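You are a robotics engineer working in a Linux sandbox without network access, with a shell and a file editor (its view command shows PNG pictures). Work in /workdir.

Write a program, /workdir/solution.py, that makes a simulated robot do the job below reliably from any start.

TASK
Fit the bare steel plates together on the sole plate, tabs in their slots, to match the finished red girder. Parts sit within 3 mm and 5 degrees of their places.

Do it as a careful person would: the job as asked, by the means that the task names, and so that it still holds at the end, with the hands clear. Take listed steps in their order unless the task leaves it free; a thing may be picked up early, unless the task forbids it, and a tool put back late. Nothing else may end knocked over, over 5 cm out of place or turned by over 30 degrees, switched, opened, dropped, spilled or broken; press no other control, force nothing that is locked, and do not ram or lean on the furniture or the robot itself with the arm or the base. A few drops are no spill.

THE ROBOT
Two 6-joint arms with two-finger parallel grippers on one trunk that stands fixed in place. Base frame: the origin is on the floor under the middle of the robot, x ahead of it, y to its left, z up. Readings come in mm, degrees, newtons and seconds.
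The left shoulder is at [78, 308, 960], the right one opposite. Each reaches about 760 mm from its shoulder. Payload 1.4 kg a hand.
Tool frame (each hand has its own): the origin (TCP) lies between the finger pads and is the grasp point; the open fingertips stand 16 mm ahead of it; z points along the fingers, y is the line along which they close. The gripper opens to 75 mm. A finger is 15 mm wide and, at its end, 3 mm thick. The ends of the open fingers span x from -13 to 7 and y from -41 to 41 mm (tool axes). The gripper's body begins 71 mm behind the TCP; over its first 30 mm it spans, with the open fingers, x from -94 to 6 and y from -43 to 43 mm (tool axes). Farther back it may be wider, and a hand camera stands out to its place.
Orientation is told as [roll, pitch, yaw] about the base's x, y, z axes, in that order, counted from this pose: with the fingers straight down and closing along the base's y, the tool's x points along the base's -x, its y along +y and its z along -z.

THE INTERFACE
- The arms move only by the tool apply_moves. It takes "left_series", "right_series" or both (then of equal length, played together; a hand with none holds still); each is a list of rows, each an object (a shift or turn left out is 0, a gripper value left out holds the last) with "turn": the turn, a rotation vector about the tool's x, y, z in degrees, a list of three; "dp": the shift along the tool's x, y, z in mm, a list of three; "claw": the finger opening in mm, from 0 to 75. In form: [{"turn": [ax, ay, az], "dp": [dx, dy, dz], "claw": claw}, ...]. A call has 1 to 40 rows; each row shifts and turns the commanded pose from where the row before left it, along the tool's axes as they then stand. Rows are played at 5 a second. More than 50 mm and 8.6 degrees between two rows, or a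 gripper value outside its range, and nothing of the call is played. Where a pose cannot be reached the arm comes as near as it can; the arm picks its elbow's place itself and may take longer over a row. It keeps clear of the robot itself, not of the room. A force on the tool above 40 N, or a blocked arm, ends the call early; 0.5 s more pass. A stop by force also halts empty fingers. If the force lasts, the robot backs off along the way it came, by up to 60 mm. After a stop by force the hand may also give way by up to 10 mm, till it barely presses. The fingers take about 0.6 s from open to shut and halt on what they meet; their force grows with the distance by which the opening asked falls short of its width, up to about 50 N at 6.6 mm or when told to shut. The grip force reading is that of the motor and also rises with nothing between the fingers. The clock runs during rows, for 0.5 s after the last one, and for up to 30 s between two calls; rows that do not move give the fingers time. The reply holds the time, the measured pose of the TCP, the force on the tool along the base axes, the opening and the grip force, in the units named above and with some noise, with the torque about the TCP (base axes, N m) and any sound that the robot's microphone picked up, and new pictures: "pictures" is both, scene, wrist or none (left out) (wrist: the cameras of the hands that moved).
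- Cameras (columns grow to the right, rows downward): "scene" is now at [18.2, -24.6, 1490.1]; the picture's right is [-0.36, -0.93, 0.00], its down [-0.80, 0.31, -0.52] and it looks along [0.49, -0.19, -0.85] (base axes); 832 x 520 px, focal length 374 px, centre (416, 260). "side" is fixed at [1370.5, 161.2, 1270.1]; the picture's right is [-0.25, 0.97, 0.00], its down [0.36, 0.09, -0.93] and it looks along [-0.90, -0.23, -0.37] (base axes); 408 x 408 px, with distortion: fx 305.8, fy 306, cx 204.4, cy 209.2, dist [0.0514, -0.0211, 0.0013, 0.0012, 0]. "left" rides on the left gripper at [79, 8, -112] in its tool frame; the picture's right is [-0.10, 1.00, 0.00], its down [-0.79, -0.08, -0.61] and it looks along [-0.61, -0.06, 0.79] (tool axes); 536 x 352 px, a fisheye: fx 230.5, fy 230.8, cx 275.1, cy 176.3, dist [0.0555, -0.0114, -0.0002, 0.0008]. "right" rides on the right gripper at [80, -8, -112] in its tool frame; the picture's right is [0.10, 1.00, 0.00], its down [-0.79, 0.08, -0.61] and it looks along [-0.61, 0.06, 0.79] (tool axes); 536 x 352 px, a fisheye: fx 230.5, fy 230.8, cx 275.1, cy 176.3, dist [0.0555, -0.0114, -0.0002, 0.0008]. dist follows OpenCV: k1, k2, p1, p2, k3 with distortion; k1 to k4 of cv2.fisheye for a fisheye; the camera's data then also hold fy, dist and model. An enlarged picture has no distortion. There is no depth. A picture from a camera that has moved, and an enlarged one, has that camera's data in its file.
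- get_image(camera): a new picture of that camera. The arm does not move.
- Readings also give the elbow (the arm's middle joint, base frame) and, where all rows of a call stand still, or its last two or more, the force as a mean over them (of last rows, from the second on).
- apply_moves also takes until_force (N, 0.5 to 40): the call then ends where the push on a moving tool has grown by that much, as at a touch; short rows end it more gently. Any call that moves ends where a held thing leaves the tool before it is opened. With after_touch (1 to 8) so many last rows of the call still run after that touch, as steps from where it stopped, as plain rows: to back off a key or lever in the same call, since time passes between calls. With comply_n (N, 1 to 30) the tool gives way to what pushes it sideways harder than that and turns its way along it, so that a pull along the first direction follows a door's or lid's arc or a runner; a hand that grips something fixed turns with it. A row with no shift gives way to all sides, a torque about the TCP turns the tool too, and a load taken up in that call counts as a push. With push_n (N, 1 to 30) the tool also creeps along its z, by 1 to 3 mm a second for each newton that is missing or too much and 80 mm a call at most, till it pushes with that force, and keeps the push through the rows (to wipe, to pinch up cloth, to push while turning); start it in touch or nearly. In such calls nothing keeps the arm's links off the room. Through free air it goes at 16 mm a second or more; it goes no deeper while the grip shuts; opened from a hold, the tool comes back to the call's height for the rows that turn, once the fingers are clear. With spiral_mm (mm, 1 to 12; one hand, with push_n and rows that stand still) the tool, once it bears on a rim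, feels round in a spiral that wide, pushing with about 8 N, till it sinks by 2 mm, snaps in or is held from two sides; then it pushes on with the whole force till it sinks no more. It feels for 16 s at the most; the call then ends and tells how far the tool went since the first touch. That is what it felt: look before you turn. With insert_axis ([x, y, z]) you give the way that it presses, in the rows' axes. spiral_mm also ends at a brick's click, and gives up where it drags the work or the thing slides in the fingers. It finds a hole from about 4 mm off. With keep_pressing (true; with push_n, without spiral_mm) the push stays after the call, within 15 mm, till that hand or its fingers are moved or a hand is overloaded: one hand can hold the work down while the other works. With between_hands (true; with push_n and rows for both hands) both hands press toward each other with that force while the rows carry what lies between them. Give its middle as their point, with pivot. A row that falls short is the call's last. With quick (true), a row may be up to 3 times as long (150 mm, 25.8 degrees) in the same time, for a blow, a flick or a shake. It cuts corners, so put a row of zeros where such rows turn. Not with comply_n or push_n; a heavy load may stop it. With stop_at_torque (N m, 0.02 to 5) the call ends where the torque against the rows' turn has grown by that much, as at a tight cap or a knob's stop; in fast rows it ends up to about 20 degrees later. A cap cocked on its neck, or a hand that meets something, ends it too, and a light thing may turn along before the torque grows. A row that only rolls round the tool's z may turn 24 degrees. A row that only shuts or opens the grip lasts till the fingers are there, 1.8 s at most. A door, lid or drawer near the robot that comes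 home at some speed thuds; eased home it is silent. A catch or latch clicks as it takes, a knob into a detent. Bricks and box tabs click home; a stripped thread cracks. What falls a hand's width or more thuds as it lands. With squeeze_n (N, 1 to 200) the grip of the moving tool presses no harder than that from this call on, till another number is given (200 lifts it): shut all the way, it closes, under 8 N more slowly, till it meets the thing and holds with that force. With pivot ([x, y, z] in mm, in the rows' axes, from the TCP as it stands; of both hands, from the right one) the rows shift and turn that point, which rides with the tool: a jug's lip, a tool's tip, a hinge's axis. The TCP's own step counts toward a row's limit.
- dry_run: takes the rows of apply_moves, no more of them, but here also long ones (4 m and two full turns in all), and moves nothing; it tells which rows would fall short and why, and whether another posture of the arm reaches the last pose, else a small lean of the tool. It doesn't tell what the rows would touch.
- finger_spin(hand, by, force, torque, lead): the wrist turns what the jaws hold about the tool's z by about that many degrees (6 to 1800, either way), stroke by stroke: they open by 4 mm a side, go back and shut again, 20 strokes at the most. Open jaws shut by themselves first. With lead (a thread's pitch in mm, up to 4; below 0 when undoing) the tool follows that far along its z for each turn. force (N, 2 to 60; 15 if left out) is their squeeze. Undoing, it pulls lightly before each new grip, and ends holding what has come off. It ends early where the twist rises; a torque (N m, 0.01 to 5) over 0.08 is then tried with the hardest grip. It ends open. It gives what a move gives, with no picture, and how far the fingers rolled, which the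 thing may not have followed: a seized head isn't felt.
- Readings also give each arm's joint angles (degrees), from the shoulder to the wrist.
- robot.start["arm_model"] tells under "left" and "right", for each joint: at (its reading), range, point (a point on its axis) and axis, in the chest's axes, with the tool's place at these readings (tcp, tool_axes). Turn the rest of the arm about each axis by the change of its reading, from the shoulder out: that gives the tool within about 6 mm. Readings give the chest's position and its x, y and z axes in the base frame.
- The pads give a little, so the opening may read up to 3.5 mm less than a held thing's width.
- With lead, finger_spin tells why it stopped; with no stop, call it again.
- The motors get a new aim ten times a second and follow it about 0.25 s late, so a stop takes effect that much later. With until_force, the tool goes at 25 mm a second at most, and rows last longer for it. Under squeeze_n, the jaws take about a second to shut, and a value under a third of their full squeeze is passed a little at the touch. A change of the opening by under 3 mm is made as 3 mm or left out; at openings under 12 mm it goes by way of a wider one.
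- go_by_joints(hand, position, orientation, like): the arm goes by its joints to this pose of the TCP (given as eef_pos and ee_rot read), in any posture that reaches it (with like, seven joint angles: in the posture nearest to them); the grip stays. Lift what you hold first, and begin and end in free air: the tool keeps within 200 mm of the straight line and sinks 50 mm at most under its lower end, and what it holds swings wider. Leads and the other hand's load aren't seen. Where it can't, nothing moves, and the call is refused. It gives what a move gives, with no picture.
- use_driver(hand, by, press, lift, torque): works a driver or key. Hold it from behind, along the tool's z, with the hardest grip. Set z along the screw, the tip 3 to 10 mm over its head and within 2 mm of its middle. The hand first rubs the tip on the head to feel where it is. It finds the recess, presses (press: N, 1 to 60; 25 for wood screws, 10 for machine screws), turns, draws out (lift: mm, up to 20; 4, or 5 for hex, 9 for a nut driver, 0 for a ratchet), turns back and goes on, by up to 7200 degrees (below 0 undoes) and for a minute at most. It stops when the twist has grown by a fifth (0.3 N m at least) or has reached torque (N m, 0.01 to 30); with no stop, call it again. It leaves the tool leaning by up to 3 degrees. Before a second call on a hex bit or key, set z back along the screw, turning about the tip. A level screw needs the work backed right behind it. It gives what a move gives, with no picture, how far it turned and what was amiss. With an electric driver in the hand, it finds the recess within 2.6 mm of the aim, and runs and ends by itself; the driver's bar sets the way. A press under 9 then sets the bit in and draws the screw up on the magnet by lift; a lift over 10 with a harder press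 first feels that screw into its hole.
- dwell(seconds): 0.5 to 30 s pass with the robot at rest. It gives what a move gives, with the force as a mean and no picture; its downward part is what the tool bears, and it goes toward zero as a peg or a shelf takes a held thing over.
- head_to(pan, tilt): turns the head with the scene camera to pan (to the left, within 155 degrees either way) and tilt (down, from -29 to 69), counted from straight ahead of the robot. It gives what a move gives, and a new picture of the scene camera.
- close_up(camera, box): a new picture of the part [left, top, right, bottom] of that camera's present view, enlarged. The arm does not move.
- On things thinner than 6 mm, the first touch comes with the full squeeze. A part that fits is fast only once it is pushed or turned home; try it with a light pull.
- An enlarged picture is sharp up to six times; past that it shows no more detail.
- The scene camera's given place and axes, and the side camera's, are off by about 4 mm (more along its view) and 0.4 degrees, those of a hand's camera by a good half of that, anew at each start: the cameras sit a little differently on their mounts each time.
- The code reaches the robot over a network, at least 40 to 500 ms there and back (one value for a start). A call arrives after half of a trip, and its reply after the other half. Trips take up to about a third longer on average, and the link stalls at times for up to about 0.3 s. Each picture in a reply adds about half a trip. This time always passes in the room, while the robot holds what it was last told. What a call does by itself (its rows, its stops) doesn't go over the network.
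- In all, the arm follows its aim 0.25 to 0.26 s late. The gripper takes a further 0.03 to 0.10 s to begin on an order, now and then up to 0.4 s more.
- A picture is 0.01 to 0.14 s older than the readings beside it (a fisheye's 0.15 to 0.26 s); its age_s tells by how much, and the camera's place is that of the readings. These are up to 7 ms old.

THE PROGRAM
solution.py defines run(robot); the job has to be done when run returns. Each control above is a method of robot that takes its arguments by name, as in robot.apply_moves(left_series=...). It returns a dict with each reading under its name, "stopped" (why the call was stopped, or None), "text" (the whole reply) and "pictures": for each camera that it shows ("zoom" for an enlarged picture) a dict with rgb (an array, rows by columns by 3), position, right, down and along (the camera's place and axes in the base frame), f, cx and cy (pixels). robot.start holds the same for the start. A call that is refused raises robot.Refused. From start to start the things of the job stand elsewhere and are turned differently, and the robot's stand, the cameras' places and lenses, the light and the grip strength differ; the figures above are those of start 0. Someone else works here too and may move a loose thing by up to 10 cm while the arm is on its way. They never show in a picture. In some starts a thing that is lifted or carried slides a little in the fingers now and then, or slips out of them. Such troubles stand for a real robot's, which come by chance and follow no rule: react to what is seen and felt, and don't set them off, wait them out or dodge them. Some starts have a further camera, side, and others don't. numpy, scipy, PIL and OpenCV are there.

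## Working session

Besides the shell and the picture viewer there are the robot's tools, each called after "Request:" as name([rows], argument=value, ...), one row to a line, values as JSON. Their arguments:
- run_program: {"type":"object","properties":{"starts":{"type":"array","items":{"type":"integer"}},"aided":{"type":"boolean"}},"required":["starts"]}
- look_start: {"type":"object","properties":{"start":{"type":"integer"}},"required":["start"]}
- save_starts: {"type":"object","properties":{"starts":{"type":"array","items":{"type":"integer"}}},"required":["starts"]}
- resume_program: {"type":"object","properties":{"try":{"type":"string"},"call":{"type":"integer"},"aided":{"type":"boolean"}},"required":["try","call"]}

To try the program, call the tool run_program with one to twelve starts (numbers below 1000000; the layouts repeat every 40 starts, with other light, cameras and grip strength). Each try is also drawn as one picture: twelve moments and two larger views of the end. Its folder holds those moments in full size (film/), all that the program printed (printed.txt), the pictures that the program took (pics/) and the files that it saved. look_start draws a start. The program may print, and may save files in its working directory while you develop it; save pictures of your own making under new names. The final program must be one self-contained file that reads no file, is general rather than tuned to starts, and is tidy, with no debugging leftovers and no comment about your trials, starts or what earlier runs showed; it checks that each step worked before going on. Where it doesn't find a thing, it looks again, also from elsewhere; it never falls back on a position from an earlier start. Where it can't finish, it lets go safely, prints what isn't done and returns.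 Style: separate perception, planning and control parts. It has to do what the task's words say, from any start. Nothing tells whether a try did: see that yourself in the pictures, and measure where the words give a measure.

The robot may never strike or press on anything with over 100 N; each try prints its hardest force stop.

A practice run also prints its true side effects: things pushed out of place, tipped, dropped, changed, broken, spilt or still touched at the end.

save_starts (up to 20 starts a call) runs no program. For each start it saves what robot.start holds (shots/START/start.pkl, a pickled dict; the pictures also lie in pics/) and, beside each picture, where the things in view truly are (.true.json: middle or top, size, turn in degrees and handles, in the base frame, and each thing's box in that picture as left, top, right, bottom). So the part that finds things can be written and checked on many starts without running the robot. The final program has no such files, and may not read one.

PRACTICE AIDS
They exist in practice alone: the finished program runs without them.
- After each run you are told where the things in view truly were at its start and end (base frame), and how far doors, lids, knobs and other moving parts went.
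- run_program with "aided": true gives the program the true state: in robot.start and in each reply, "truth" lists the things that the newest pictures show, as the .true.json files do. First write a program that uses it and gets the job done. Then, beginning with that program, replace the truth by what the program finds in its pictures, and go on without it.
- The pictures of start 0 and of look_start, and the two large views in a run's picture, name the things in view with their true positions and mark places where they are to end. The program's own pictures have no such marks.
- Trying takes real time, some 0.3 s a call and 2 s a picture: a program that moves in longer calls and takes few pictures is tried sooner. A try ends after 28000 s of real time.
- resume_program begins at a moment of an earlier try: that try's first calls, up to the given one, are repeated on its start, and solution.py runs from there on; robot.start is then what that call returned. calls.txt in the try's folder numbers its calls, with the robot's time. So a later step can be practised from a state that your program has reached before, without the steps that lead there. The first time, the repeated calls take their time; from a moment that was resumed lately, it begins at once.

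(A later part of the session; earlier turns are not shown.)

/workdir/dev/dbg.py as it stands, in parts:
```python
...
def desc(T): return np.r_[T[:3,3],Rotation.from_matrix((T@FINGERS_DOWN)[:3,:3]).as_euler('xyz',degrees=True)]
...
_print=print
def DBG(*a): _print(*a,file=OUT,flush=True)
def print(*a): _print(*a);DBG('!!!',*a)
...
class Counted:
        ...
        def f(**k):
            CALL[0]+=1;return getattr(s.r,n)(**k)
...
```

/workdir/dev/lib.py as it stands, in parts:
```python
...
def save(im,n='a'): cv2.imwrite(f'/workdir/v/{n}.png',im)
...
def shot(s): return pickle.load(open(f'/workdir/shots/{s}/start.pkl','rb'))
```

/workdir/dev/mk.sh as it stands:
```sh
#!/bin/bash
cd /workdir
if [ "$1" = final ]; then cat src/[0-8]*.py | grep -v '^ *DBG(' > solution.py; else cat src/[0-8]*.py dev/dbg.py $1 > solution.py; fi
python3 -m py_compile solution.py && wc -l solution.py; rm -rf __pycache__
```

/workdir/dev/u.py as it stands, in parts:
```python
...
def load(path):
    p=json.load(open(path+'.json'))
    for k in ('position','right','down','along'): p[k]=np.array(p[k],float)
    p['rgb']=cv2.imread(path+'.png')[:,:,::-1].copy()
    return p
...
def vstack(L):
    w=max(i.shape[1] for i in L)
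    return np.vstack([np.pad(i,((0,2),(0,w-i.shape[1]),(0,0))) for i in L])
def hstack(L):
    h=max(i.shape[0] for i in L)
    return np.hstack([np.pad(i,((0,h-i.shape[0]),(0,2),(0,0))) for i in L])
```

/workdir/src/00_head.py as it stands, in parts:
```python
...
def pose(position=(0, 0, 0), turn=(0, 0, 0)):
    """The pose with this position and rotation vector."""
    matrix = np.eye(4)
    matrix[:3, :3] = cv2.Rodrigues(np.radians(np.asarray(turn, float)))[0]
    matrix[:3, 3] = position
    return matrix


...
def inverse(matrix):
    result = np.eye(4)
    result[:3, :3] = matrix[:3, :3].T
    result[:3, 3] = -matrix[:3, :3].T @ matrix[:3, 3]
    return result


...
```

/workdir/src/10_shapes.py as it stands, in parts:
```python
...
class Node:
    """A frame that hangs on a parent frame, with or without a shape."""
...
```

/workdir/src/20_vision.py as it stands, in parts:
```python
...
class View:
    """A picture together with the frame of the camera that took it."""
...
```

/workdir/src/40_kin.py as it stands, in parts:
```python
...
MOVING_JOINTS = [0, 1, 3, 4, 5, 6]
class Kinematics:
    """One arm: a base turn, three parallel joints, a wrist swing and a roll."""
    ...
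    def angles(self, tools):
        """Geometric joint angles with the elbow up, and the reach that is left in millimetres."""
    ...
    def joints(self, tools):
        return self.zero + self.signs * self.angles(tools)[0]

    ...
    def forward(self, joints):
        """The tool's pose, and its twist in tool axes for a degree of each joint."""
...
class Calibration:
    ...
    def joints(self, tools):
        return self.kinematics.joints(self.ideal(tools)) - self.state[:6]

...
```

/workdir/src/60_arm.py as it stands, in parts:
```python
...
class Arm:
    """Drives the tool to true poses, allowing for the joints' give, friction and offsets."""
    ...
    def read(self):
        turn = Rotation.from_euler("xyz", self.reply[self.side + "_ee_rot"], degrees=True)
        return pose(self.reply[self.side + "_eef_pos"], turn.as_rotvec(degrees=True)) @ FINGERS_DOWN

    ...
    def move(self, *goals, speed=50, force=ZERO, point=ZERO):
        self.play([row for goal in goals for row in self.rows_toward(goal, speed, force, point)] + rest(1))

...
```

```bash
cd /workdir/runs; sed -n 19,30p 013_start52/out.txt | cut -c1-220; echo; sed -n 82,100p 013_start52/out.txt | cut -c1-220; echo; sed -n 383,430p 013_start76/out.txt | cut -c1-200
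```

```text
===== stroke right (-123.75, -28, 0) 0 [-123.8  -23.2   18.2    0.   -28.   -90. ] [ 518.1 -126.5  737.9   -0.     0.   102.5]
22 r [ 229.9 -459.4  977.1    2.1  -25.4   12.2] err [-0.1 -0.5 -0.1  0.1  0.   0.1] F [0.8, -0.5, 0.4] w 16.7 
23 r [ 649.7 -233.8  811.5   -0.4  -28.1   38.5] err [ 0.7 -0.6  0.5 -0.4 -0.1  0.3] F [-2.0, -0.3, 0.1] w 16.7 
24   look jump [-2.  -1.3 -0.5  0.2 -0.3 -0.2] 0.78 310
25 r [ 668.3 -230.2  781.8   -1.1  -29.8   38.8] err [ 7.   1.6 14.2 -1.1 -1.8  0.7] F [-8.0, -0.1, 2.3] w 16.7 
26   look jump [ 1.8 -2.2 -0.1 -0.1  0.4  0.2] 0.1 273
26   look jump [-10.   -2.4  -3.   -1.1   3.9   3.3] 0.2 320
26   look jump [-18.6  -1.2 -16.8   1.8   2.7  -0.9] 0.74 327
27 r [ 646.2 -232.9  751.1    1.4  -26.1   37.9] err [-10.8  -0.6 -17.8   1.5   1.8  -0.6] F [3.3, 0.0, -0.1] w 16.7 stopped in row 3 (right hand): the force on the tool passed its limit at 40 N (the readings are from af
!!! Trouble: stopped in row 3 (right hand): the force on the tool passed its limit at 40 N (the readings are from after the stop); the commanded pose is now the measured one.
28 r [ 643.6 -233.3  749.2    1.8  -25.4   37.7] err [-2.2 -0.3 -2.1  0.5  0.7 -0.3] F [4.6, -0.8, 0.4] w 16.7 
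29 r [ 626.9 -235.5  774.9    2.9  -23.9   37. ] err [-4.  -0.7 -9.8  1.2  1.5 -0.8] F [10.4, 0.3, -2.1] w 16.7 

===== web right [-30.    6.   73.9   0.  -30.  -90. ] 53 sole
63 r [ 226.2 -463.   991.9    1.8  -25.    12.5] err [-0.8  0.6  6.3 -0.3  0.4 -0. ] F [0.5, -0.6, 0.9] w 55.5 
64 r [ 596.8 -470.8  877.7   -0.1  -29.9    0.2] err [ 0.2  1.1  3.6 -0.1  0.3  0.2] F [1.9, -1.0, 1.3] w 55.5 
65   look jump [ 1.4 -1.1 -4.   0.4  0.4 -0.8] 0.72 485
   seen 0.71 236
66 r [ 594.8 -473.8  841.4    0.2  -29.7   -0.5] err [-2.1 -1.8 -2.4  0.2  0.4 -0.6] F [3.4, -0.3, 1.2] w 55.5 
67   look jump [-0.   3.3  0.  -0.1  0.1  0.2] 0.73 518
68 r [ 595.9 -471.   843.    -0.1  -29.9    0.3] err [-0.9  1.  -0.8 -0.1  0.2  0.2] F [0.0, -0.1, -0.5] w 55.5 
69   look jump [ 0.  -0.2  0.  -0.1  0.   0.1] 0.73 519
70 r [ 596.4 -473.3  821.2   -0.   -30.6    0.2] err [-0.7 -1.3  3.3 -0.1 -0.5  0.2] F [0.1, 0.8, 0.6] w 55.5 
71   look jump [ 0.   0.4  0.6  0.  -0.3  0.1] 0.7 516
72 r [ 597.  -472.5  821.7    0.   -30.9    0.1] err [-0.1 -0.8  3.2  0.  -0.6 -0. ] F [-2.0, 0.2, 0.5] w 52.7 
73   look jump [-0.4  0.4 -0.   0.1  0.  -0. ] 0.72 514
   grasp dev [-0.1  0.4 -2.6  0.5  0.1 -0.1]
74 r [ 597.6 -472.   844.7    0.3  -31.     0.1] err [ 1.   0.1 -4.8  0.2 -0.1 -0. ] F [0.2, 0.7, -5.7] w 52.7 
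75 r [ 607.4 -474.3  935.6   -1.9  -37.1    1.1] err [91.1 50.7 87.  -4.6 -7.5 -7.8] F [0.2, 0.2, 1.5] w 0.0 stopped in row 5 (right hand): the held thing left the tool; the commanded pose is now the measured one
!!! Trouble: stopped in row 5 (right hand): the held thing left the tool; the commanded pose is now the measured one.
76 r [ 624.  -475.3 1017.    -4.1  -45.5    3.1] err [14.8 -0.9 45.3 -2.7 -8.3  2.6] F [-2.4, 0.8, -0.8] w 0.0 
77 r [ 234.3 -464.2  993.9    2.   -27.6   12. ] err [ 4.9 -0.4 10.3 -0.7 -2.3  0.1] F [0.1, 0.6, 0.0] w 0.0 

===== gusset right [ -9.    0.   41.9   0.  -30.    0. ] 6.0 sole
319 r [ 433.8 -180.7  901.2    0.3  -20.1   13.1] err [ 0.2  0.4 -2.4 -0.1  0.3  0. ] F [0.4, -0.1, -0.5] w 27.7 
320 r [ 339.4 -314.9  849.6   -0.6  -29.9   -0.1] err [-0.   0.2  0.6 -0.1  0.1 -0.1] F [0.5, 0.1, -1.2] w 27.7 
321   look jump [-0.4  0.9  1.  -0.5 -0.6  0.1] 0.63 646
   seen 0.67 31
322 r [ 339.4 -316.6  817.9   -0.3  -29.7   -0.4] err [-0.2 -1.2 -0.3 -0.1  0.3 -0.3] F [-0.3, 0.4, 0.9] w 27.7 
323   look jump [-0.5 -0.3  0.9  0.1  0.5 -0.1] 0.63 703
324 r [ 339.9 -311.9  791.2    0.2  -29.8    0.4] err [ 0.1  3.3 -2.7  0.4  0.2  0.5] F [0.3, -0.5, 0.6] w 27.7 
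325   look jump [-1.2 -1.3  1.2  0.3 -0.1 -0.2] 0.63 656
326 r [ 339.4 -315.2  795.6   -0.1  -30.3   -0.2] err [-0.1  0.1  1.5  0.1 -0.3 -0. ] F [0.4, 0.8, -0.6] w 27.7 
327 r [ 340.2 -315.7  795.9   -0.1  -30.5   -0.3] err [ 0.7 -0.3  1.8  0.1 -0.5 -0.1] F [0.5, 1.1, -0.1] w 5.3 
328   look jump [ 0.3  0.8 -0.6 -0.   0.   0.2] 0.63 647
   grasp dev [-1.  -0.6 -1.4 -0.3  0.5 -0.1]
329 r [ 342.8 -314.8  827.3   -0.5  -31.3    0.1] err [ 2.5  0.   3.8 -0.3 -0.8  0.2] F [0.9, 0.3, -2.1] w 0.0 stopped in row 8 (right hand): the held thing left the tool; the commanded pose is now th
!!! Trouble: stopped in row 8 (right hand): the held thing left the tool; the commanded pose is now the measured one.
330 r [ 346.9 -316.   874.1   -0.4  -32.5   -0.2] err [ 4.3 -1.1  2.5  0.1 -1.2 -0.3] F [-0.6, 0.6, -1.2] w 0.0 
331 r [ 217.5 -473.   993.9   -5.6  -31.4   15.1] err [ 1.5 -1.5  2.3 -0.7 -0.1  0.1] F [0.0, 1.2, -0.7] w 0.0 
   confirm sole plate [ 0.5  0.5 -0.  -0.   0.  -0.1] 0.64
===== gusset right [ -8.4   0.3  43.2   0.4 -30.5  -0.1] 6.0 sole
334 r [ 421.9 -161.9  951.7    0.4  -24.5  -77. ] err [-0.3  0.3  2.7  0.1  0.1  0. ] F [-1.0, -0.7, -1.6] w 0.0 
!!! Trouble: the right hand has no hold of the plate.
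336 r [ 421.7 -162.1  952.     0.3  -24.5  -77.1] err [-0.2 -0.2  0.3 -0.1  0.  -0.1] F [-0.5, -0.5, -0.4] w 0.0 
337 r [ 421.4 -162.1  952.     0.3  -24.5  -77. ] err [-0.3 -0.  -0.  -0.   0.   0.1] F [0.5, 0.4, 0.0] w 0.0 
338 r [ 421.1 -162.1  951.8    0.2  -24.6  -77. ] err [-0.6 -0.  -0.1 -0.1 -0.1  0.1] F [-0.6, 0.3, -0.2] w 12.9 
339 r [ 342.4 -191.5  987.4    0.5  -24.7  -77.1] err [-0.2  0.5  0.5  0.3 -0.2 -0.1] F [1.4, 0.3, 0.6] w 12.9 
340 r [ 215.3 -472.7  993.3   -5.1  -31.3   14.9] err [-0.7 -1.1  1.8 -0.2  0.  -0.1] F [0.4, -0.2, 0.1] w 12.9 
   confirm sole plate [-0.  0.  0. -0.  0. -0.] 0.64
   confirm gusset [-10.6  -0.6  -0.1  -0.1   0.6   0.5] 0.78
===== gusset right [ -9.    0.   41.9   0.  -30.    0. ] 6.0 sole
344 r [ 215.4 -472.5  993.3   -5.1  -31.3   15. ] err [-0.6 -0.9  1.8 -0.2  0.  -0. ] F [0.7, 0.1, 0.1] w 28.0 
345 r [ 327.6 -314.4  847.1   -0.4  -29.2    0.6] err [-2.   1.3 -1.8  0.1  0.2  0.1] F [-0.1, -0.7, 0.1] w 28.0 
346   look jump [ 1.  -0.4 -0.5 -0.3 -0.3 -0.1] 0.62 626
   seen 0.69 34
347 r [ 329.7 -317.   819.6   -0.3  -29.6    0.4] err [-0.2 -1.2  1.4  0.  -0.2 -0.3] F [0.4, 0.5, 0.6] w 28.0 
348   look jump [-0.1  0.2  0.4  0.   0.2  0. ] 0.64 686
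349 r [ 330.3 -315.5  794.1   -0.3  -29.3    0.9] err [ 0.2  0.2  0.1 -0.1  0.1  0.3] F [0.4, -0.1, 1.1] w 28.0 
350   look jump [-0.5 -0.7  0.2  0.2  0.1 -0.1] 0.63 668
351 r [ 329.9 -315.7  794.2   -0.1  -29.2    0.8] err [ 0.3  0.6 -0.  -0.1  0.1  0.3] F [0.7, -0.4, 0.3] w 5.3 
352   look jump [-0.1  0.  -0.  -0.1 -0.  -0.1] 0.63 637
   grasp dev [ 0.5 -0.  -0.2  0.3 -0.1 -0.1]
353 r [ 330.6 -315.1  822.9   -0.1  -29.5    0.9] err [ 0.9  0.5  0.7  0.1 -0.2  0.2] F [-1.7, 0.4, -0.5] w 5.3 
354 r [ 420.2 -160.   947.4   -0.3  -23.7  -76.5] err [-1.8  1.1 -0.5 -0.1  0.1  0.2] F [0.0, 0.6, -1.3] w 5.0 
355   look jump [ 1.   2.5 -4.6 -0.2  0.9  0.3] 0.68 282
357   watch [71, 166, 125, 234] [-0.2  1.3 -0.3  0.  -0.   0.1] 0.61 1193
   inhand [-1.  -0.1 -6.5 -0.2  5.5  0.5] [[0.59, 0.66, 0.37], [0.68, 0.64, 0.63]]
358 r [ 446.1 -161.5  941.7    0.3  -17.7  -77.4] err [ 0.2 -1.8  4.2  0.4 -0.3 -0.2] F [-1.5, -0.4, 0.4] w 0.0 stopped in row 7 (right hand): the held thing left the tool; the commanded pose is now t
!!! Trouble: stopped in row 7 (right hand): the held thing left the tool; the commanded pose is now the measured one.
359 r [ 368.9 -189.9  986.4    1.   -17.8  -77.7] err [ 1.9 -0.1  0.5  0.7 -0.1 -0.3] F [1.5, -0.5, 0.7] w 0.0 
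```

```bash
cd /workdir/runs; sed -n 20,68p 013_start45/out.txt | cut -c1-200
```

```text
===== stroke right (-123.75, 28, 0) 8 [-123.8   33.4   17.9    0.   -36.   -90. ] [561.2  21.7 741.1   0.    0.   74.1]
22 r [ 231.1 -465.4  984.3   -2.1  -29.4   16.4] err [-0.6  0.2 -0.1 -0.2  0.1 -0. ] F [-0.1, -0.1, 0.4] w 16.4 
23 r [630.7 -63.6 814.9   0.2 -36.1  17.6] err [-0.6  0.9  0.9  0.2 -0.1 -0.1] F [-1.2, 0.1, 1.0] w 16.4 
24   look jump [ 0.9 -2.9  1.2 -0.1  0.2 -0.3] 0.83 297
25 r [630.3 -64.8 770.   -0.3 -35.8  17.8] err [-0.9 -0.3 -0.5 -0.3  0.2  0.2] F [-0.2, 0.1, 1.1] w 16.4 
26   look jump [-1.8 -1.8  1.  -0.   0.3 -0.1] 0.79 248
27 r [631.2 -63.4 767.4   0.2 -36.2  17.7] err [-0.   1.1 -3.1  0.2 -0.2  0. ] F [5.2, 1.3, -1.5] w 16.4 
28   look jump [ 0.2 -0.4  0.4  0.   0.1  0. ] 0.79 238
29 r [629.8 -65.2 769.3   0.  -35.8  17.7] err [-1.4 -0.7 -1.2  0.   0.2  0.1] F [0.1, 0.8, -1.3] w 16.4 
30   look jump [-1.1  0.7 -0.9 -0.1  0.1 -0. ] 0.79 238
31 r [634.1 -64.6 774.9  -0.1 -36.2  17.4] err [ 2.8 -0.2  4.5 -0.1 -0.2 -0.2] F [-6.9, -2.7, 0.8] w 16.4 
32   look jump [-0.7  1.2 -0.7  0.  -0.1  0.2] 0.78 262
33 r [631.1 -65.1 761.2   0.  -36.   17.5] err [-0.1 -0.7  3.1  0.  -0.  -0.2] F [-1.0, -0.3, 1.7] w 16.4 
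34   look jump [-0.7  0.1  1.9 -0.2  0.  -0.3] 0.78 220
35 r [631.2 -66.7 769.3  -0.  -35.8  17.5] err [-0.  -2.2 -1.2 -0.   0.2 -0.1] F [2.7, 1.0, -1.3] w 16.4 
36   look jump [ 0.6  0.7 -1.6  0.1  0.   0.3] 0.77 239
37 r [629.4 -62.7 768.   -0.  -35.8  17.9] err [-1.8  1.8 -2.5 -0.   0.2  0.3] F [-5.6, -2.3, -0.6] w 16.4 
38   look jump [ 1.7 -3.1  1.   0.2  0.  -0.3] 0.79 242
39 r [632.8 -63.6 773.1  -0.1 -36.4  17.8] err [ 1.6  0.8  2.6 -0.1 -0.4  0.1] F [1.8, 1.1, -0.7] w 16.4 
40   look jump [ 0.2  0.7 -0.8 -0.  -0.1  0.1] 0.78 256
41 r [630.9 -65.8 770.2   0.4 -35.8  17.2] err [-0.4 -1.3 -0.2  0.4  0.2 -0.4] F [1.6, 0.3, -1.1] w 16.4 
42   look jump [-1.5  2.1  0.3 -0.2  0.   0.2] 0.8 245
43 r [631.2 -64.7 761.9  -0.1 -35.9  17.6] err [-0.1 -0.3  3.8 -0.1  0.1  0. ] F [-2.1, -0.8, 2.5] w 16.4 
44   look jump [-1.6 -0.2  1.   0.1  0.1 -0.2] 0.79 216
45 r [631.2 -65.  769.5   0.1 -35.8  17.4] err [-0.  -0.6 -1.   0.1  0.2 -0.2] F [-0.8, 0.5, -1.1] w 16.4 
46   look jump [ 1.2  0.5 -0.9  0.  -0.1  0.1] 0.79 243
47 r [630.9 -65.  769.4  -0.  -35.9  17.5] err [-0.3 -0.5 -1.1 -0.   0.1 -0.1] F [3.2, 1.6, 0.2] w 16.4 
48   look jump [ 0.3 -0.2 -0.3  0.1  0.   0.1] 0.79 245
49 r [631.9 -63.4 763.1  -0.2 -36.2  17.9] err [ 0.6  1.   5.  -0.2 -0.2  0.3] F [-2.1, -1.1, 1.4] w 16.4 
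50   look jump [ 0.6 -1.9  0.9 -0.1 -0.1 -0.4] 0.8 224
51 r [629.6 -63.4 768.4  -0.2 -35.9  17.9] err [-1.6  1.1 -2.  -0.2  0.1  0.3] F [1.3, 0.9, -0.1] w 16.4 
52   look jump [-0.4 -0.7 -0.5  0.   0.2  0.1] 0.8 238
53 r [633.7 -64.  775.2  -0.1 -36.4  17.9] err [ 2.4  0.4  4.8 -0.1 -0.4  0.2] F [-1.0, -0.6, -0.4] w 16.4 
54   look jump [ 0.8  2.1  0.4  0.1 -0.2  0.2] 0.78 267
55 r [629.9 -66.4 767.4   0.3 -35.8  17.2] err [-1.3 -1.9 -3.1  0.3  0.2 -0.4] F [-0.5, 0.3, -0.5] w 16.4 
56   look jump [-1.5  0.6 -0.2 -0.1  0.2 -0. ] 0.78 232
57 r [632.1 -63.  772.2  -0.4 -36.2  17.9] err [ 0.8  1.4  1.7 -0.4 -0.2  0.2] F [-7.3, -3.6, 1.2] w 16.4 
58   look jump [ 0.7 -1.5 -0.2  0.4 -0.1 -0.3] 0.77 253
59 r [631.4 -64.5 762.8   0.1 -36.3  17.6] err [ 0.2 -0.1  4.7  0.2 -0.3 -0.1] F [-0.6, -0.2, 1.1] w 16.4 
60   look jump [ 0.3 -0.8  0.7 -0.3  0.  -0. ] 0.79 220
61 r [630.1 -65.5 767.7   0.1 -35.6  17.8] err [-1.1 -1.1 -2.8  0.   0.4  0.2] F [-0.5, -0.6, -0.4] w 16.4 
62   look jump [-0.3  0.5 -0.7 -0.1  0.1  0.1] 0.79 236
63 r [631.8 -64.4 770.5   0.  -36.1  17.7] err [ 0.6  0.   0.   0.1 -0.1  0.1] F [0.6, -0.3, -0.2] w 16.4 
64   look jump [ 0.9  0.5 -0.5  0.1 -0.1  0.2] 0.79 247
65 r [630.6 -63.4 771.3  -0.  -36.2  17.6] err [-0.7  1.1  0.8 -0.  -0.2 -0. ] F [1.7, 1.0, 0.0] w 16.4 
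66   look jump [ 0.5 -0.8 -0.1 -0.  -0.  -0.1] 0.79 249
67 r [632.7 -64.2 762.5  -0.  -36.2  17.4] err [ 1.4  0.3  4.5 -0.  -0.2 -0.3] F [-0.9, -0.1, 0.6] w 16.4 
68   look jump [-1.3  0.   0.9 -0.   0.1  0. ] 0.8 213
!!! Trouble: the fingers do not get down around the sole plate.
```

```bash
cd /workdir/dev; cat > q.py <<'E'
from lib import *
for s,calls in ((52,range(22,30)),(45,range(23,45))):
    L=pickle.load(open(f'/workdir/runs/013_start{s}/log.pkl','rb'))
    K=Kinematics(shot(s%40),'right');print(s,'zero',K.zero)
    t0=None
    for c in calls:
        e=L.get(c)
        if e and e['tag']=='move':
            r=e['reply'];q=np.array(r['right_joint angles'])[MOVING_JOINTS]
            print(c,r['time_s'],'cmd',K.joints(e['cmd']),'q-cmd',q-K.joints(e['cmd']),'trim',e['trim'],'spare %.1f'%K.angles(e['cmd'])[1])
E
python3 q.py; sed -n 22,28p /workdir/runs/013_start52/calls.txt | cut -c1-200; grep -A14 '===== stroke' /workdir/runs/013_start40/out.txt | cut -c1-150
```

```text
52 zero [  0.01   0.02  13.72 -13.75  90.     0.  ]
22 78.3 cmd [-55.24 -16.45 118.11  65.56  62.47 -64.04] q-cmd [ 0.04  0.45 -0.21  0.04  0.03 -0.16] trim [0. 0. 0. 0. 0. 0.] spare 199.7
23 86.4 cmd [  3.4   66.95  39.89  45.65  71.53 -29.97] q-cmd [-0.2  -0.45  0.21 -0.15  0.07 -0.33] trim [0. 0. 0. 0. 0. 0.] spare 13.4
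25 89.0 cmd [  3.66  77.74  27.96  47.36  71.67 -29.81] q-cmd [-0.16 -1.64  0.14 -1.06 -0.07 -0.19] trim [-0.01  0.19 -0.32  0.34 -0.23  0.17] spare 4.0
27 91.5 cmd [  3.25  83.2   22.16  52.31  71.49 -30.17] q-cmd [ 0.15 -5.    4.54 -5.51  0.01 -0.23] trim [-0.05  1.13  0.31  0.79 -0.03  0.05] spare 1.4
28 92.7 cmd [  3.36  78.03  27.19  46.52  71.4  -30.39] q-cmd [-0.06  0.77 -1.29  1.38  0.1  -0.01] trim [0. 0. 0. 0. 0. 0.] spare 3.6
29 95.0 cmd [  3.23  68.05  39.18  45.06  71.51 -30.48] q-cmd [ 0.07  2.35 -2.58  2.34 -0.01  0.18] trim [0. 0. 0. 0. 0. 0.] spare 12.7
45 zero [  0.02  -0.02  13.78 -13.77  90.    -0.  ]
23 82.7 cmd [22.27 65.22 47.18 31.83 92.7   7.54] q-cmd [-0.07 -0.52  0.52 -0.23 -0.1   0.06] trim [0. 0. 0. 0. 0. 0.] spare 21.8
25 84.8 cmd [22.52 68.79 50.95 24.38 92.63  7.22] q-cmd [-0.02 -0.49  0.25  0.12  0.07  0.08] trim [-0.07  0.24 -0.31  0.15  0.06 -0.12] spare 26.9
27 86.0 cmd [22.52 69.31 50.08 23.94 92.18  7.3 ] q-cmd [-0.02 -0.31  0.82 -0.64  0.12  0.  ] trim [-0.15  0.23 -0.3  -0.1  -0.15 -0.01] spare 25.7
29 87.0 cmd [22.53 68.5  49.92 24.68 92.67  7.41] q-cmd [-0.03  0.1   1.28 -0.88 -0.27 -0.11] trim [-0.2   0.01 -0.64  0.66 -0.01 -0.03] spare 25.5
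31 88.1 cmd [22.2  69.28 49.12 24.94 92.49  7.27] q-cmd [ 0.1  -0.38  0.08 -0.04  0.11  0.23] trim [-0.17  0.2  -1.21  0.83  0.09  0.02] spare 24.3
33 90.0 cmd [22.03 70.4  50.73 22.5  92.18  7.17] q-cmd [ 0.17 -0.8   0.07  0.4   0.22  0.33] trim [-0.11 -0.08  0.34 -0.26 -0.13 -0.11] spare 26.6
35 91.3 cmd [21.84 68.89 49.99 24.11 91.8   6.87] q-cmd [ 0.16  0.41 -0.09  0.19  0.2   0.13] trim [-0.11 -0.08  0.34 -0.26 -0.13 -0.11] spare 25.5
37 92.5 cmd [22.46 68.35 50.73 23.69 92.38  7.37] q-cmd [-0.16  0.55 -0.13  0.31 -0.08 -0.07] trim [ 0.09 -0.18  0.36 -0.42 -0.07 -0.05] spare 26.6
39 93.8 cmd [22.63 68.27 50.51 23.79 92.63  7.5 ] q-cmd [-0.03  0.43 -0.21  0.11 -0.03 -0.2 ] trim [-0.12 -0.25 -0.02 -0.13 -0.04 -0.01] spare 26.3
41 94.9 cmd [22.31 68.24 50.9  24.17 92.36  7.62] q-cmd [-0.01  0.26  0.   -0.07 -0.06 -0.02] trim [-0.17 -0.13  0.17 -0.01 -0.14  0.08] spare 26.8
43 96.5 cmd [22.02 70.35 50.69 22.34 92.52  7.17] q-cmd [ 0.18 -0.75  0.11  0.66 -0.22  0.23] trim [ 0.02 -0.03 -0.01 -0.08  0.14 -0.11] spare 26.5
22 78.3 s apply_moves
23 86.4 s apply_moves
24 86.7 s get_image
25 89.0 s apply_moves
26 89.3 s get_image
27 91.5 s apply_moves
28 92.7 s apply_moves
===== stroke right (-123.75, -28, 0) 0 [-123.8  -31.6   18.1    0.   -15.    90. ] [ 605.9 -139.9  739.7    0.     0.   -55.8]
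22 r [ 228.8 -463.4  981.9    1.1  -29.9   12.7] err [-1.5  0.6 -0.5  0.1 -0.2 -0.2] F [0.6, 0.5, -1.1] w 16.5 
23 r [ 492.1 -234.7  812.    -0.   -15.    90. ] err [ 0.2 -0.2 -0.7 -0.  -0.  -0.1] F [-0.2, -1.2, 1.4] w 16.5 
24   look jump [ 1.3 -1.1  0.7 -0.3 -0.   0. ] 0.87 259
25 r [ 490.8 -233.4  771.4    0.1  -14.9   90.5] err [-1.1  1.1  0.3  0.1  0.1  0.3] F [-2.1, -0.6, 0.0] w 16.5 
26   look jump [ 0.4  0.3  0.1 -0.1  0.2  0. ] 0.81 269
27 r [ 493.1 -235.1  771.3   -0.2  -15.1   90.2] err [ 1.3 -0.6  0.2 -0.2 -0.1  0. ] F [-0.4, 0.5, 0.3] w 16.5 
28   look jump [-0.5  1.6 -0.2  0.  -0.   0.2] 0.82 270
29 r [ 491.7 -235.3  757.7   -0.   -15.    89.9] err [-0.1 -0.8  0.9 -0.  -0.  -0.3] F [0.6, 0.2, 0.5] w 16.5 
30   look jump [ 0.3 -0.5  0.6  0.1  0.   0. ] 0.76 250
31 r [ 491.7 -236.   758.1    0.2  -15.    90.1] err [-0.4 -1.   0.7  0.1 -0.  -0.2] F [-1.1, 0.6, 0.4] w 12.5 
32   look jump [ 0.   0.3 -0.1  0.   0.  -0. ] 0.78 242
   pull [ 615.5 -202.5  739.7    0.     0.     0.2] [ 21.3 177.6   0. ]
33 r [ 496.4 -193.8  759.    -0.2  -16.1   80.6] err [ 1.   7.1  1.2 -0.4 -1.1  1.7] F [-2.9, -3.5, -0.9] w 12.5 
   pull [ 624.2 -181.1  739.7    0.     0.    -9.3] [ 15.6 135.4   0. ]
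--
===== stroke right (123.75, -28, 0) 8 [123.8 -33.7  17.6   0.  -42.   90. ] [ 541.7 -149.3  739.7   -0.    -0.   -92.5]
50 r [ 229.6 -463.2  983.3    0.4  -29.6   13.2] err [-1.4  0.5  0.7 -0.3 -0.1 -0. ] F [0.6, 0.2, 0.8] w 16.5 
51 r [ 679.1 -235.3  813.6   -0.4  -42.2   43.8] err [ 0.3 -0.4  1.6 -0.4 -0.3 -0. ] F [0.2, 0.3, 0.3] w 16.5 
52   look jump [-1.3 -2.4 -1.   0.2  0.1 -0.4] 0.83 289
53 r [ 676.7 -235.6  764.2    0.4  -41.5   43.8] err [-2.  -0.7 -3.8  0.3  0.5 -0. ] F [-3.0, 0.0, 0.2] w 16.5 
54   look jump [-1.6 -2.1  1.3 -0.2  0.3 -0.1] 0.81 207
55 r [ 679.7 -234.2  767.3   -0.2  -42.3   43.9] err [ 1.   0.8 -0.6 -0.2 -0.3  0.1] F [7.5, -1.0, -2.6] w 16.5 
56   look jump [-0.4 -0.5 -1.   0.   0.2 -0.1] 0.83 210
57 r [ 680.4 -235.9  760.2   -0.5  -42.1   44.1] err [ 1.6 -1.   4.2 -0.5 -0.1  0.3] F [-2.7, 0.5, 1.1] w 16.5 
58   look jump [-0.4  0.5  1.1 -0.1 -0.  -0. ] 0.83 197
59 r [ 678.4 -235.9  766.6    0.3  -42.    43.8] err [-0.3 -1.  -1.4  0.3  0.  -0. ] F [2.5, 0.0, 0.0] w 16.5 
60   look jump [-0.3  2.2 -0.7 -0.   0.   0.1] 0.83 209
61 r [ 678.8 -235.3  769.5    0.2  -41.9   43.6] err [ 0.1 -0.4  1.6  0.2  0.1 -0.2] F [7.2, -0.5, -1.1] w 16.5 
62   look jump [ 0.3  1.6 -1.   0.2 -0.   0.2] 0.81 212
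63 r [ 679.7 -235.3  767.4    0.   -41.8   43.7] err [ 1.  -0.4 -0.5 -0.   0.2 -0.1] F [1.9, 0.5, -0.2] w 16.5 
```

```bash
cd /workdir; cat > dev/x1.py <<'E'

def _run(robot):
    arm=Arm(robot,'right')
    K=arm.kinematics
    def show(tag,r):
        arm.reply=r
        q=np.array(r['right_joint angles'])[MOVING_JOINTS]
        _print(tag,r['time_s'],desc(arm.read())-desc(K.forward(arm.aim)[0]),np.array2string(q-K.joints(arm.command),precision=2),r['right_contact_force'],file=OUT)
    base=arm.read()
    for name,d,sp in (('down',(0,0,-25),50),('out',(2,1,-25),50),('in',(-2,-1,-23),50),('far',(20,8,-25),50),('far2',(27,11,-30),50)):
        arm.move(pose(d)@base,speed=sp)
        DBG(name,'spare',K.angles(arm.command)[1])
        show('   ',arm.reply)
        for i in range(5): show('   ',robot.dwell(seconds=0.5))
E
bash dev/mk.sh dev/x1.py
```

```text
2013 solution.py
```

Request:
resume_program(try="013_start45", call=24)

```text
start 45: the program crashed; ended at 109 s after 25 calls; force stops 0; side effects: none; picture: runs/014_start45/film.png
truly, at the start (base frame, mm): sole plate middle [624.0, 58.0, 745.0], turned -73.0 degrees; slotted web middle [650.0, -240.0, 787.0], turned -90.0 degrees; stiffener middle [550.0, 400.0, 780.0], turned 0.0 degrees; stiffener middle [550.0, 350.0, 780.0], turned 0.0 degrees; stiffener middle [550.0, 250.0, 780.0], turned 0.0 degrees; girder end plate middle [550.0, 450.0, 793.0], turned 0.0 degrees; girder end plate middle [550.0, 300.0, 793.0], turned 0.0 degrees; flange plate middle [435.0, 70.0, 765.0], turned -90.0 degrees; purlin cleat middle [500.0, -215.0, 777.0], turned 0.0 degrees; purlin cleat middle [500.0, -265.0, 777.0], turned 0.0 degrees; slotted gusset middle [500.0, -165.0, 771.0],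 turned 0.0 degrees; slotted gusset middle [500.0, -315.0, 771.0], turned 0.0 degrees
truly, at the end (base frame, mm): sole plate middle [624.0, 58.0, 745.0], turned -73.0 degrees; slotted web middle [650.0, -240.0, 787.0], turned -90.0 degrees; stiffener middle [550.0, 400.0, 780.0], turned 0.0 degrees; stiffener middle [550.0, 350.0, 780.0], turned 0.0 degrees; stiffener middle [550.0, 250.0, 780.0], turned 0.0 degrees; girder end plate middle [550.0, 450.0, 793.0], turned 0.0 degrees; girder end plate middle [550.0, 300.0, 793.0], turned 0.0 degrees; flange plate middle [435.0, 70.0, 765.0], turned -90.0 degrees; purlin cleat middle [500.0, -215.0, 777.0], turned 0.0 degrees; purlin cleat middle [500.0, -265.0, 777.0], turned 0.0 degrees; slotted gusset middle [500.0, -165.0, 771.0], turned 0.0 degrees; slotted gusset middle [500.0, -315.0, 771.0], turned 0.0 degrees; finished girder middle [850.0, 50.0, 806.0], turned -102.0 degrees; sample sign middle [889.0, 300.0, 777.0], turned -90.0 degrees
Traceback (most recent call last):
  File "solution.py", line 1996, in run
    try: _run(Counted(robot))
         ~~~~^^^^^^^^^^^^^^^^
  File "solution.py", line 2010, in _run
    arm.move(pose(d)@base,speed=sp)
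    ~~~~~~~~^^^^^^^^^^^^^^^^^^^^^^^
  File "solution.py", line 1485, in move
    self.play([row for goal in goals for row in self.rows_toward(goal, speed, force, point)] + rest(1))
    ~~~~~~~~~^^^^^^^^^^^^^^^^^^^^^^^^^^^^^^^^^^^^^^^^^^^^^^^^^^^^^^^^^^^^^^^^^^^^^^^^^^^^^^^^^^^^^^^^^^
  File "solution.py", line 1443, in play
    self.take_reply(self.robot.apply_moves(**{self.side + "_series": rows[first:first + ROWS_PER_CALL]}))
                    ~~~~~~~~~~~~~~~~~~~~~~^^^^^^^^^^^^^^^^^^^^^^^^^^^^^^^^^^^^^^^^^^^^^^^^^^^^^^^^^^^^^^
  File "solution.py", line 1991, in f
    CALL[0]+=1;return getattr(s.r,n)(**k)
                      ~~~~~~~~~~~~~~^^^^^
Refused: row 1 steps farther than a row can; nothing moved
```

```bash
cd /workdir; cut -c1-170 runs/014_start45/out.txt | head -34
```

```text
1 r [628.3 -69.6 787.1   2.7 -35.7  12.9] err [-1.1 -0.3 -3.6 -0.3  0.4  0.1] F [-3.5, -1.1, -0.5] w 16.4 
down spare 25.866498890339642
    84.2 [-1.1 -0.3 -3.6 -0.3  0.4  0.1] [ 0.1   0.1  -0.23  0.19  0.15  0.01] [-3.5, -1.1, -0.5]
    85.3 [-1.  -0.3 -3.3 -0.2  0.3  0. ] [-0.    0.1  -0.23  0.19  0.15  0.01] [-1.6, -1.0, 0.3]
    86.3 [-1.  -0.3 -3.3 -0.2  0.3  0. ] [-0.    0.1  -0.23  0.19  0.15  0.01] [-1.8, -0.7, 1.8]
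    87.4 [-1.  -0.3 -3.3 -0.2  0.3  0. ] [-0.    0.1  -0.23  0.19  0.15  0.01] [-2.3, -1.0, 0.7]
    88.4 [-1.  -0.3 -3.3 -0.2  0.3  0. ] [-0.    0.1  -0.23  0.19  0.15  0.01] [-0.7, -1.6, 0.6]
    89.5 [-1.  -0.3 -3.3 -0.2  0.3  0. ] [-0.    0.1  -0.23  0.19  0.15  0.01] [-1.7, -0.7, 0.1]
7 r [630.5 -68.5 787.4   2.8 -35.8  12.9] err [-0.9 -0.2 -3.3 -0.2  0.3  0.1] F [4.2, 2.0, -0.9] w 16.4 
out spare 23.372853235134926
    90.5 [-0.9 -0.2 -3.3 -0.2  0.3  0.1] [ 0.05  0.09  0.08 -0.12  0.12 -0.02] [4.2, 2.0, -0.9]
    91.5 [-0.9 -0.4 -3.8 -0.2  0.3  0.1] [ 0.05  0.09  0.08 -0.12  0.12 -0.02] [-1.2, -0.4, 1.3]
    92.6 [-0.9 -0.4 -3.8 -0.2  0.3  0.1] [ 0.05  0.09  0.08 -0.12  0.12 -0.02] [-1.6, -0.4, 0.9]
    93.7 [-0.9 -0.3 -3.9 -0.2  0.3  0.1] [ 0.05  0.09  0.08 -0.12  0.12 -0.02] [-0.8, 0.0, -0.5]
    94.8 [-0.9 -0.3 -3.9 -0.2  0.3  0.1] [ 0.05  0.09  0.08 -0.12  0.12 -0.02] [-0.7, -0.2, 0.9]
    95.9 [-0.9 -0.3 -3.9 -0.2  0.3  0.1] [ 0.05  0.09  0.08 -0.12  0.12 -0.02] [-1.1, -0.2, -1.0]
13 r [626.5 -71.4 786.6   2.7 -35.4  12.8] err [-0.9 -1.1 -6.1 -0.3  0.7  0. ] F [2.9, 0.5, 0.1] w 16.4 
in spare 27.878882859605255
    96.8 [-0.9 -1.1 -6.1 -0.3  0.7  0. ] [ 0.05  1.2  -0.83  0.65  0.17  0.03] [2.9, 0.5, 0.1]
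    97.9 [-1.2 -0.8 -6.5 -0.3  0.7  0. ] [ 0.05  1.2  -0.83  0.65  0.17  0.03] [2.7, 1.5, -0.6]
    99.0 [-1.2 -0.8 -6.5 -0.3  0.7  0. ] [ 0.05  1.2  -0.83  0.65  0.17  0.03] [2.9, -0.1, -0.8]
    100.0 [-1.2 -0.8 -6.5 -0.3  0.7  0. ] [ 0.05  1.2  -0.83  0.65  0.17  0.03] [2.0, 0.8, -0.3]
    101.1 [-1.2 -0.8 -6.4 -0.3  0.7  0. ] [ 0.05  1.2  -0.83  0.65  0.17  0.03] [2.4, 1.2, 0.4]
    102.2 [-1.2 -0.8 -6.4 -0.3  0.7  0. ] [ 0.05  1.2  -0.83  0.65  0.17  0.03] [2.5, 0.1, -0.6]
19 r [647.9 -62.3 785.7   2.7 -35.5  12.8] err [-1.5 -1.  -5.  -0.3  0.6  0. ] F [-8.5, -3.4, 0.3] w 16.4 
far spare 4.234162870001569
    103.6 [-1.5 -1.  -5.  -0.3  0.6  0. ] [ 0.04  0.34 -0.28  0.3   0.17  0.03] [-8.5, -3.4, 0.3]
    104.7 [-1.1 -0.9 -4.2 -0.2  0.5  0. ] [ 0.04  0.44 -0.48  0.3   0.17  0.03] [-2.4, -1.0, 0.1]
    105.7 [-1.1 -0.9 -4.2 -0.2  0.5  0. ] [ 0.04  0.44 -0.48  0.3   0.17  0.03] [-1.5, -0.2, 0.6]
    106.8 [-1.1 -0.9 -4.2 -0.2  0.5  0. ] [ 0.04  0.44 -0.48  0.3   0.17  0.03] [-1.8, -0.7, -0.9]
    107.9 [-1.1 -0.9 -4.2 -0.2  0.5  0. ] [ 0.04  0.44 -0.48  0.3   0.17  0.03] [-1.5, -0.2, -0.4]
    108.9 [-1.1 -0.9 -4.2 -0.2  0.5  0. ] [ 0.04  0.44 -0.48  0.3   0.17  0.03] [-1.8, -1.1, 0.1]
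!!! Traceback (most recent call last):
  File "solution.py", line 1996, in run
```

```bash
cd /workdir/dev; cat > q.py <<'E'
from lib import *
def crop(p,box,s): 
    im=cv2.imread(glob.glob(p)[0]);x0,y0,x1,y1=box
    return cv2.resize((255*(im[y0:y1,x0:x1]/255)**0.7).astype(np.uint8),None,fx=s,fy=s,interpolation=cv2.INTER_CUBIC)
a=[crop(f'/workdir/runs/013_start45/pics/{n:03d}_*.png',(235,110,315,190),4) for n in (34,44,50,60)]
b=[crop(f'/workdir/runs/013_start52/pics/073_*.png',(195,70,355,230),2)]+[crop(f'/workdir/runs/013_start76/pics/{n:03d}_*.png',(235,100,315,180),4) for n in (328,)]
c=[cv2.resize(cv2.imread(glob.glob(f'/workdir/runs/013_start76/pics/{n:03d}_*.png')[0]),(320,320)) for n in (356,357)]
save(np.vstack([np.hstack(a),np.hstack(b+c)]))
E
python3 q.py; ls /workdir/runs/013_start52/pics | sed -n '1,200p' | grep png | tr '\n' ' ' | cut -c1-600
```

```text
000_left.png 000_right.png 000_scene.png 000_side.png 003_scene.png 004_zoom.png 005_zoom.png 006_zoom.png 007_zoom.png 008_zoom.png 009_zoom.png 013_zoom.png 014_left.png 017_left.png 022_zoom.png 023_right.png 026_right.png 033_right.png 035_right.png 042_scene.png 043_zoom.png 044_zoom.png 045_zoom.png 046_zoom.png 047_zoom.png 052_right.png 054_right.png 056_right.png 059_right.png 061_right.png 079_scene.png 080_zoom.png 084_right.png 086_right.png 088_right.png 090_right.png 092_right.png 099_scene.png 100_zoom.png 101_zoom.png 102_zoom.png 103_zoom.png 106_right.png 113_scene.png 114_zoTraceback (most recent call last):
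  File "/workdir/dev/q.py", line 5, in <module>
    a=[crop(f'/workdir/runs/013_start45/pics/{n:03d}_*.png',(235,110,315,190),4) for n in (34,44,50,60)]
       ~~~~^^^^^^^^^^^^^^^^^^^^^^^^^^^^^^^^^^^^^^^^^^^^^^^^^^^^^^^^^^^^^^^^^^^^^
  File "/workdir/dev/q.py", line 3, in crop
    im=cv2.imread(glob.glob(p)[0]);x0,y0,x1,y1=box
                  ~~~~~~~~~~~~^^^
IndexError: list index out of range
```

View /workdir/v/a.png

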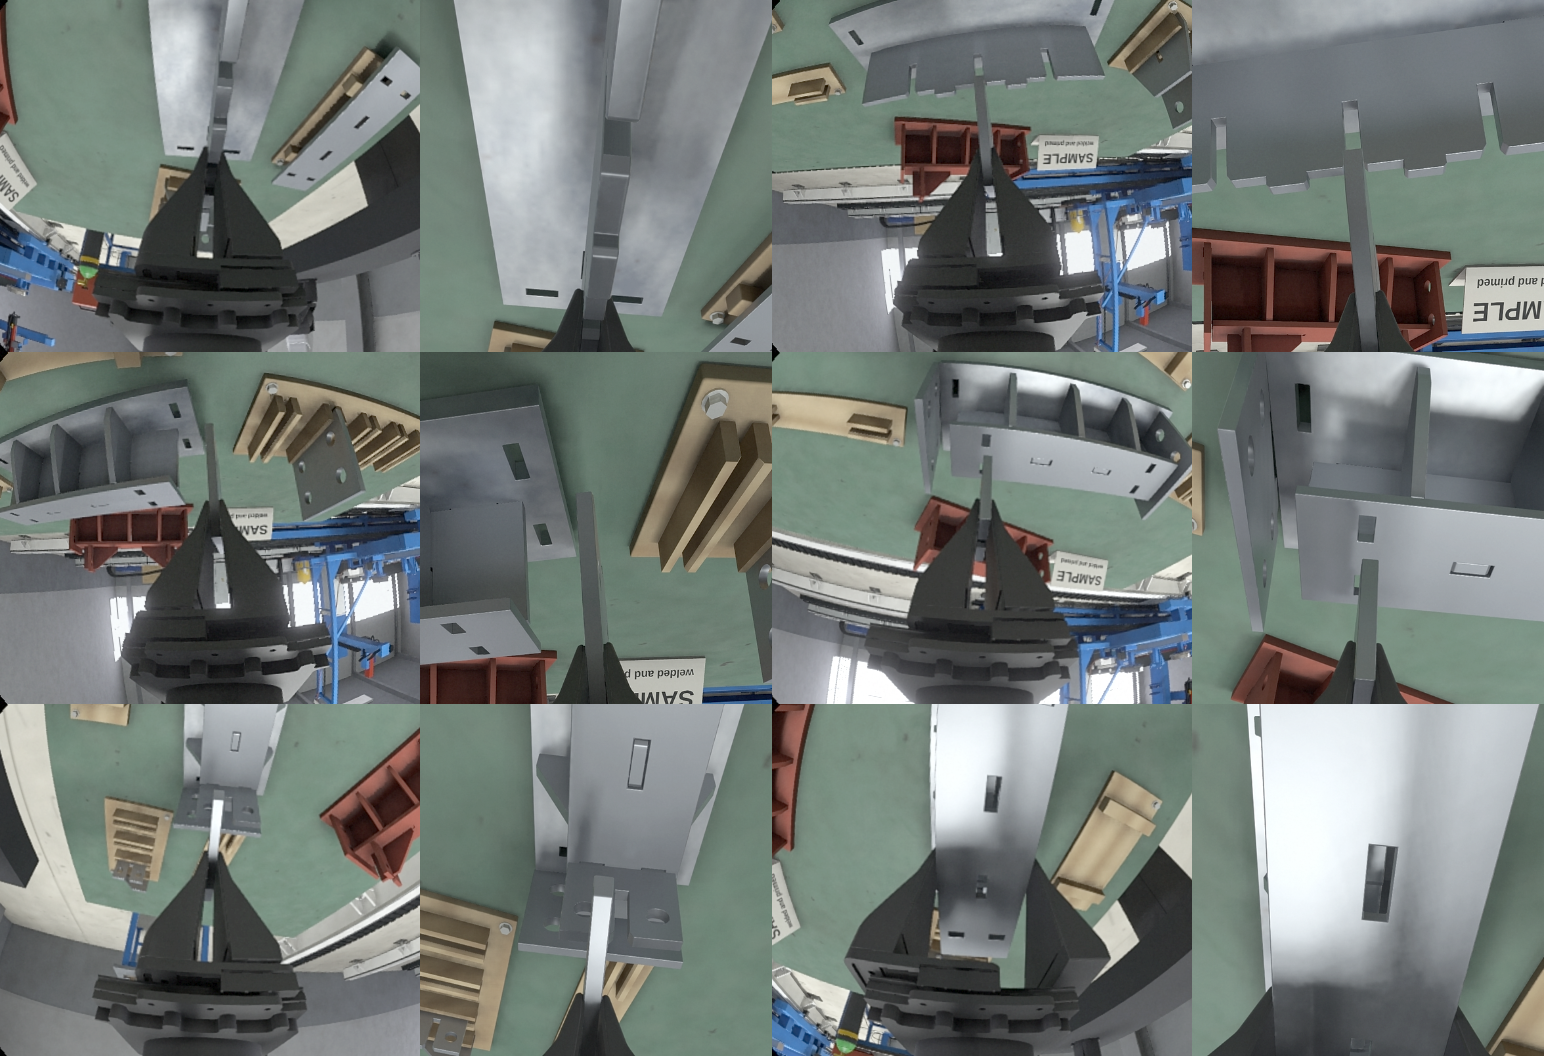

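```bash
cd /workdir/dev; cat >> lib.py <<'E'
def DBG(*a): pass
class Run:
    def __init__(s,n,st):
        s.d=glob.glob(f'/workdir/runs/{n:03d}_start{st}')[0];s.L=pickle.load(open(s.d+'/log.pkl','rb'))
        files=[f for f in sorted(glob.glob(s.d+'/pics/*.png'),key=lambda f:int(f.split('/')[-1].split('_')[0])) if '/000_' not in f]
        calls=[c for c in sorted(s.L) if s.L[c]['tag']=='pic']
        if len(files)!=len(calls): print('mismatch',len(files),len(calls))
        s.f=dict(zip(calls,files))
    def im(s,c,box=None,k=1,g=0.75):
        im=cv2.imread(s.f[c])
        if box: im=im[box[1]:box[3],box[0]:box[2]]
        return cv2.resize((255*(im/255)**g).astype(np.uint8),None,fx=k,fy=k,interpolation=cv2.INTER_CUBIC if k>1 else cv2.INTER_AREA)
    def view(s,c):
        p=json.load(open(s.f[c][:-4]+'.json'));p['rgb']=cv2.imread(s.f[c])[:,:,::-1]
        e=s.L[c];w=e.get('world',e['hand']@e['cam'])
        return View(p,Node(local=e['cam'],parent=Node(local=w@inverse(e['cam']))))
def row(ims,h=320): return np.hstack([cv2.resize(i,(int(i.shape[1]*h/i.shape[0]),h),interpolation=cv2.INTER_AREA if i.shape[0]>h else cv2.INTER_CUBIC) for i in ims])
def rows(*rs):
    w=max(r.shape[1] for r in rs);return np.vstack([np.pad(r,((0,0),(0,w-r.shape[1]),(0,0))) for r in rs])
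E
cat > q.py <<'E'
from lib import *
R=Run(13,45);a=[R.im(n,(235,110,315,190)) for n in (34,44,50,60)]
R2=Run(13,52);R3=Run(13,76)
save(rows(row(a),row([R2.im(73,(195,70,355,230)),R3.im(328,(235,100,315,180)),R3.im(356),R3.im(357)])))
E
python3 q.py
```

```text
(no output)
```

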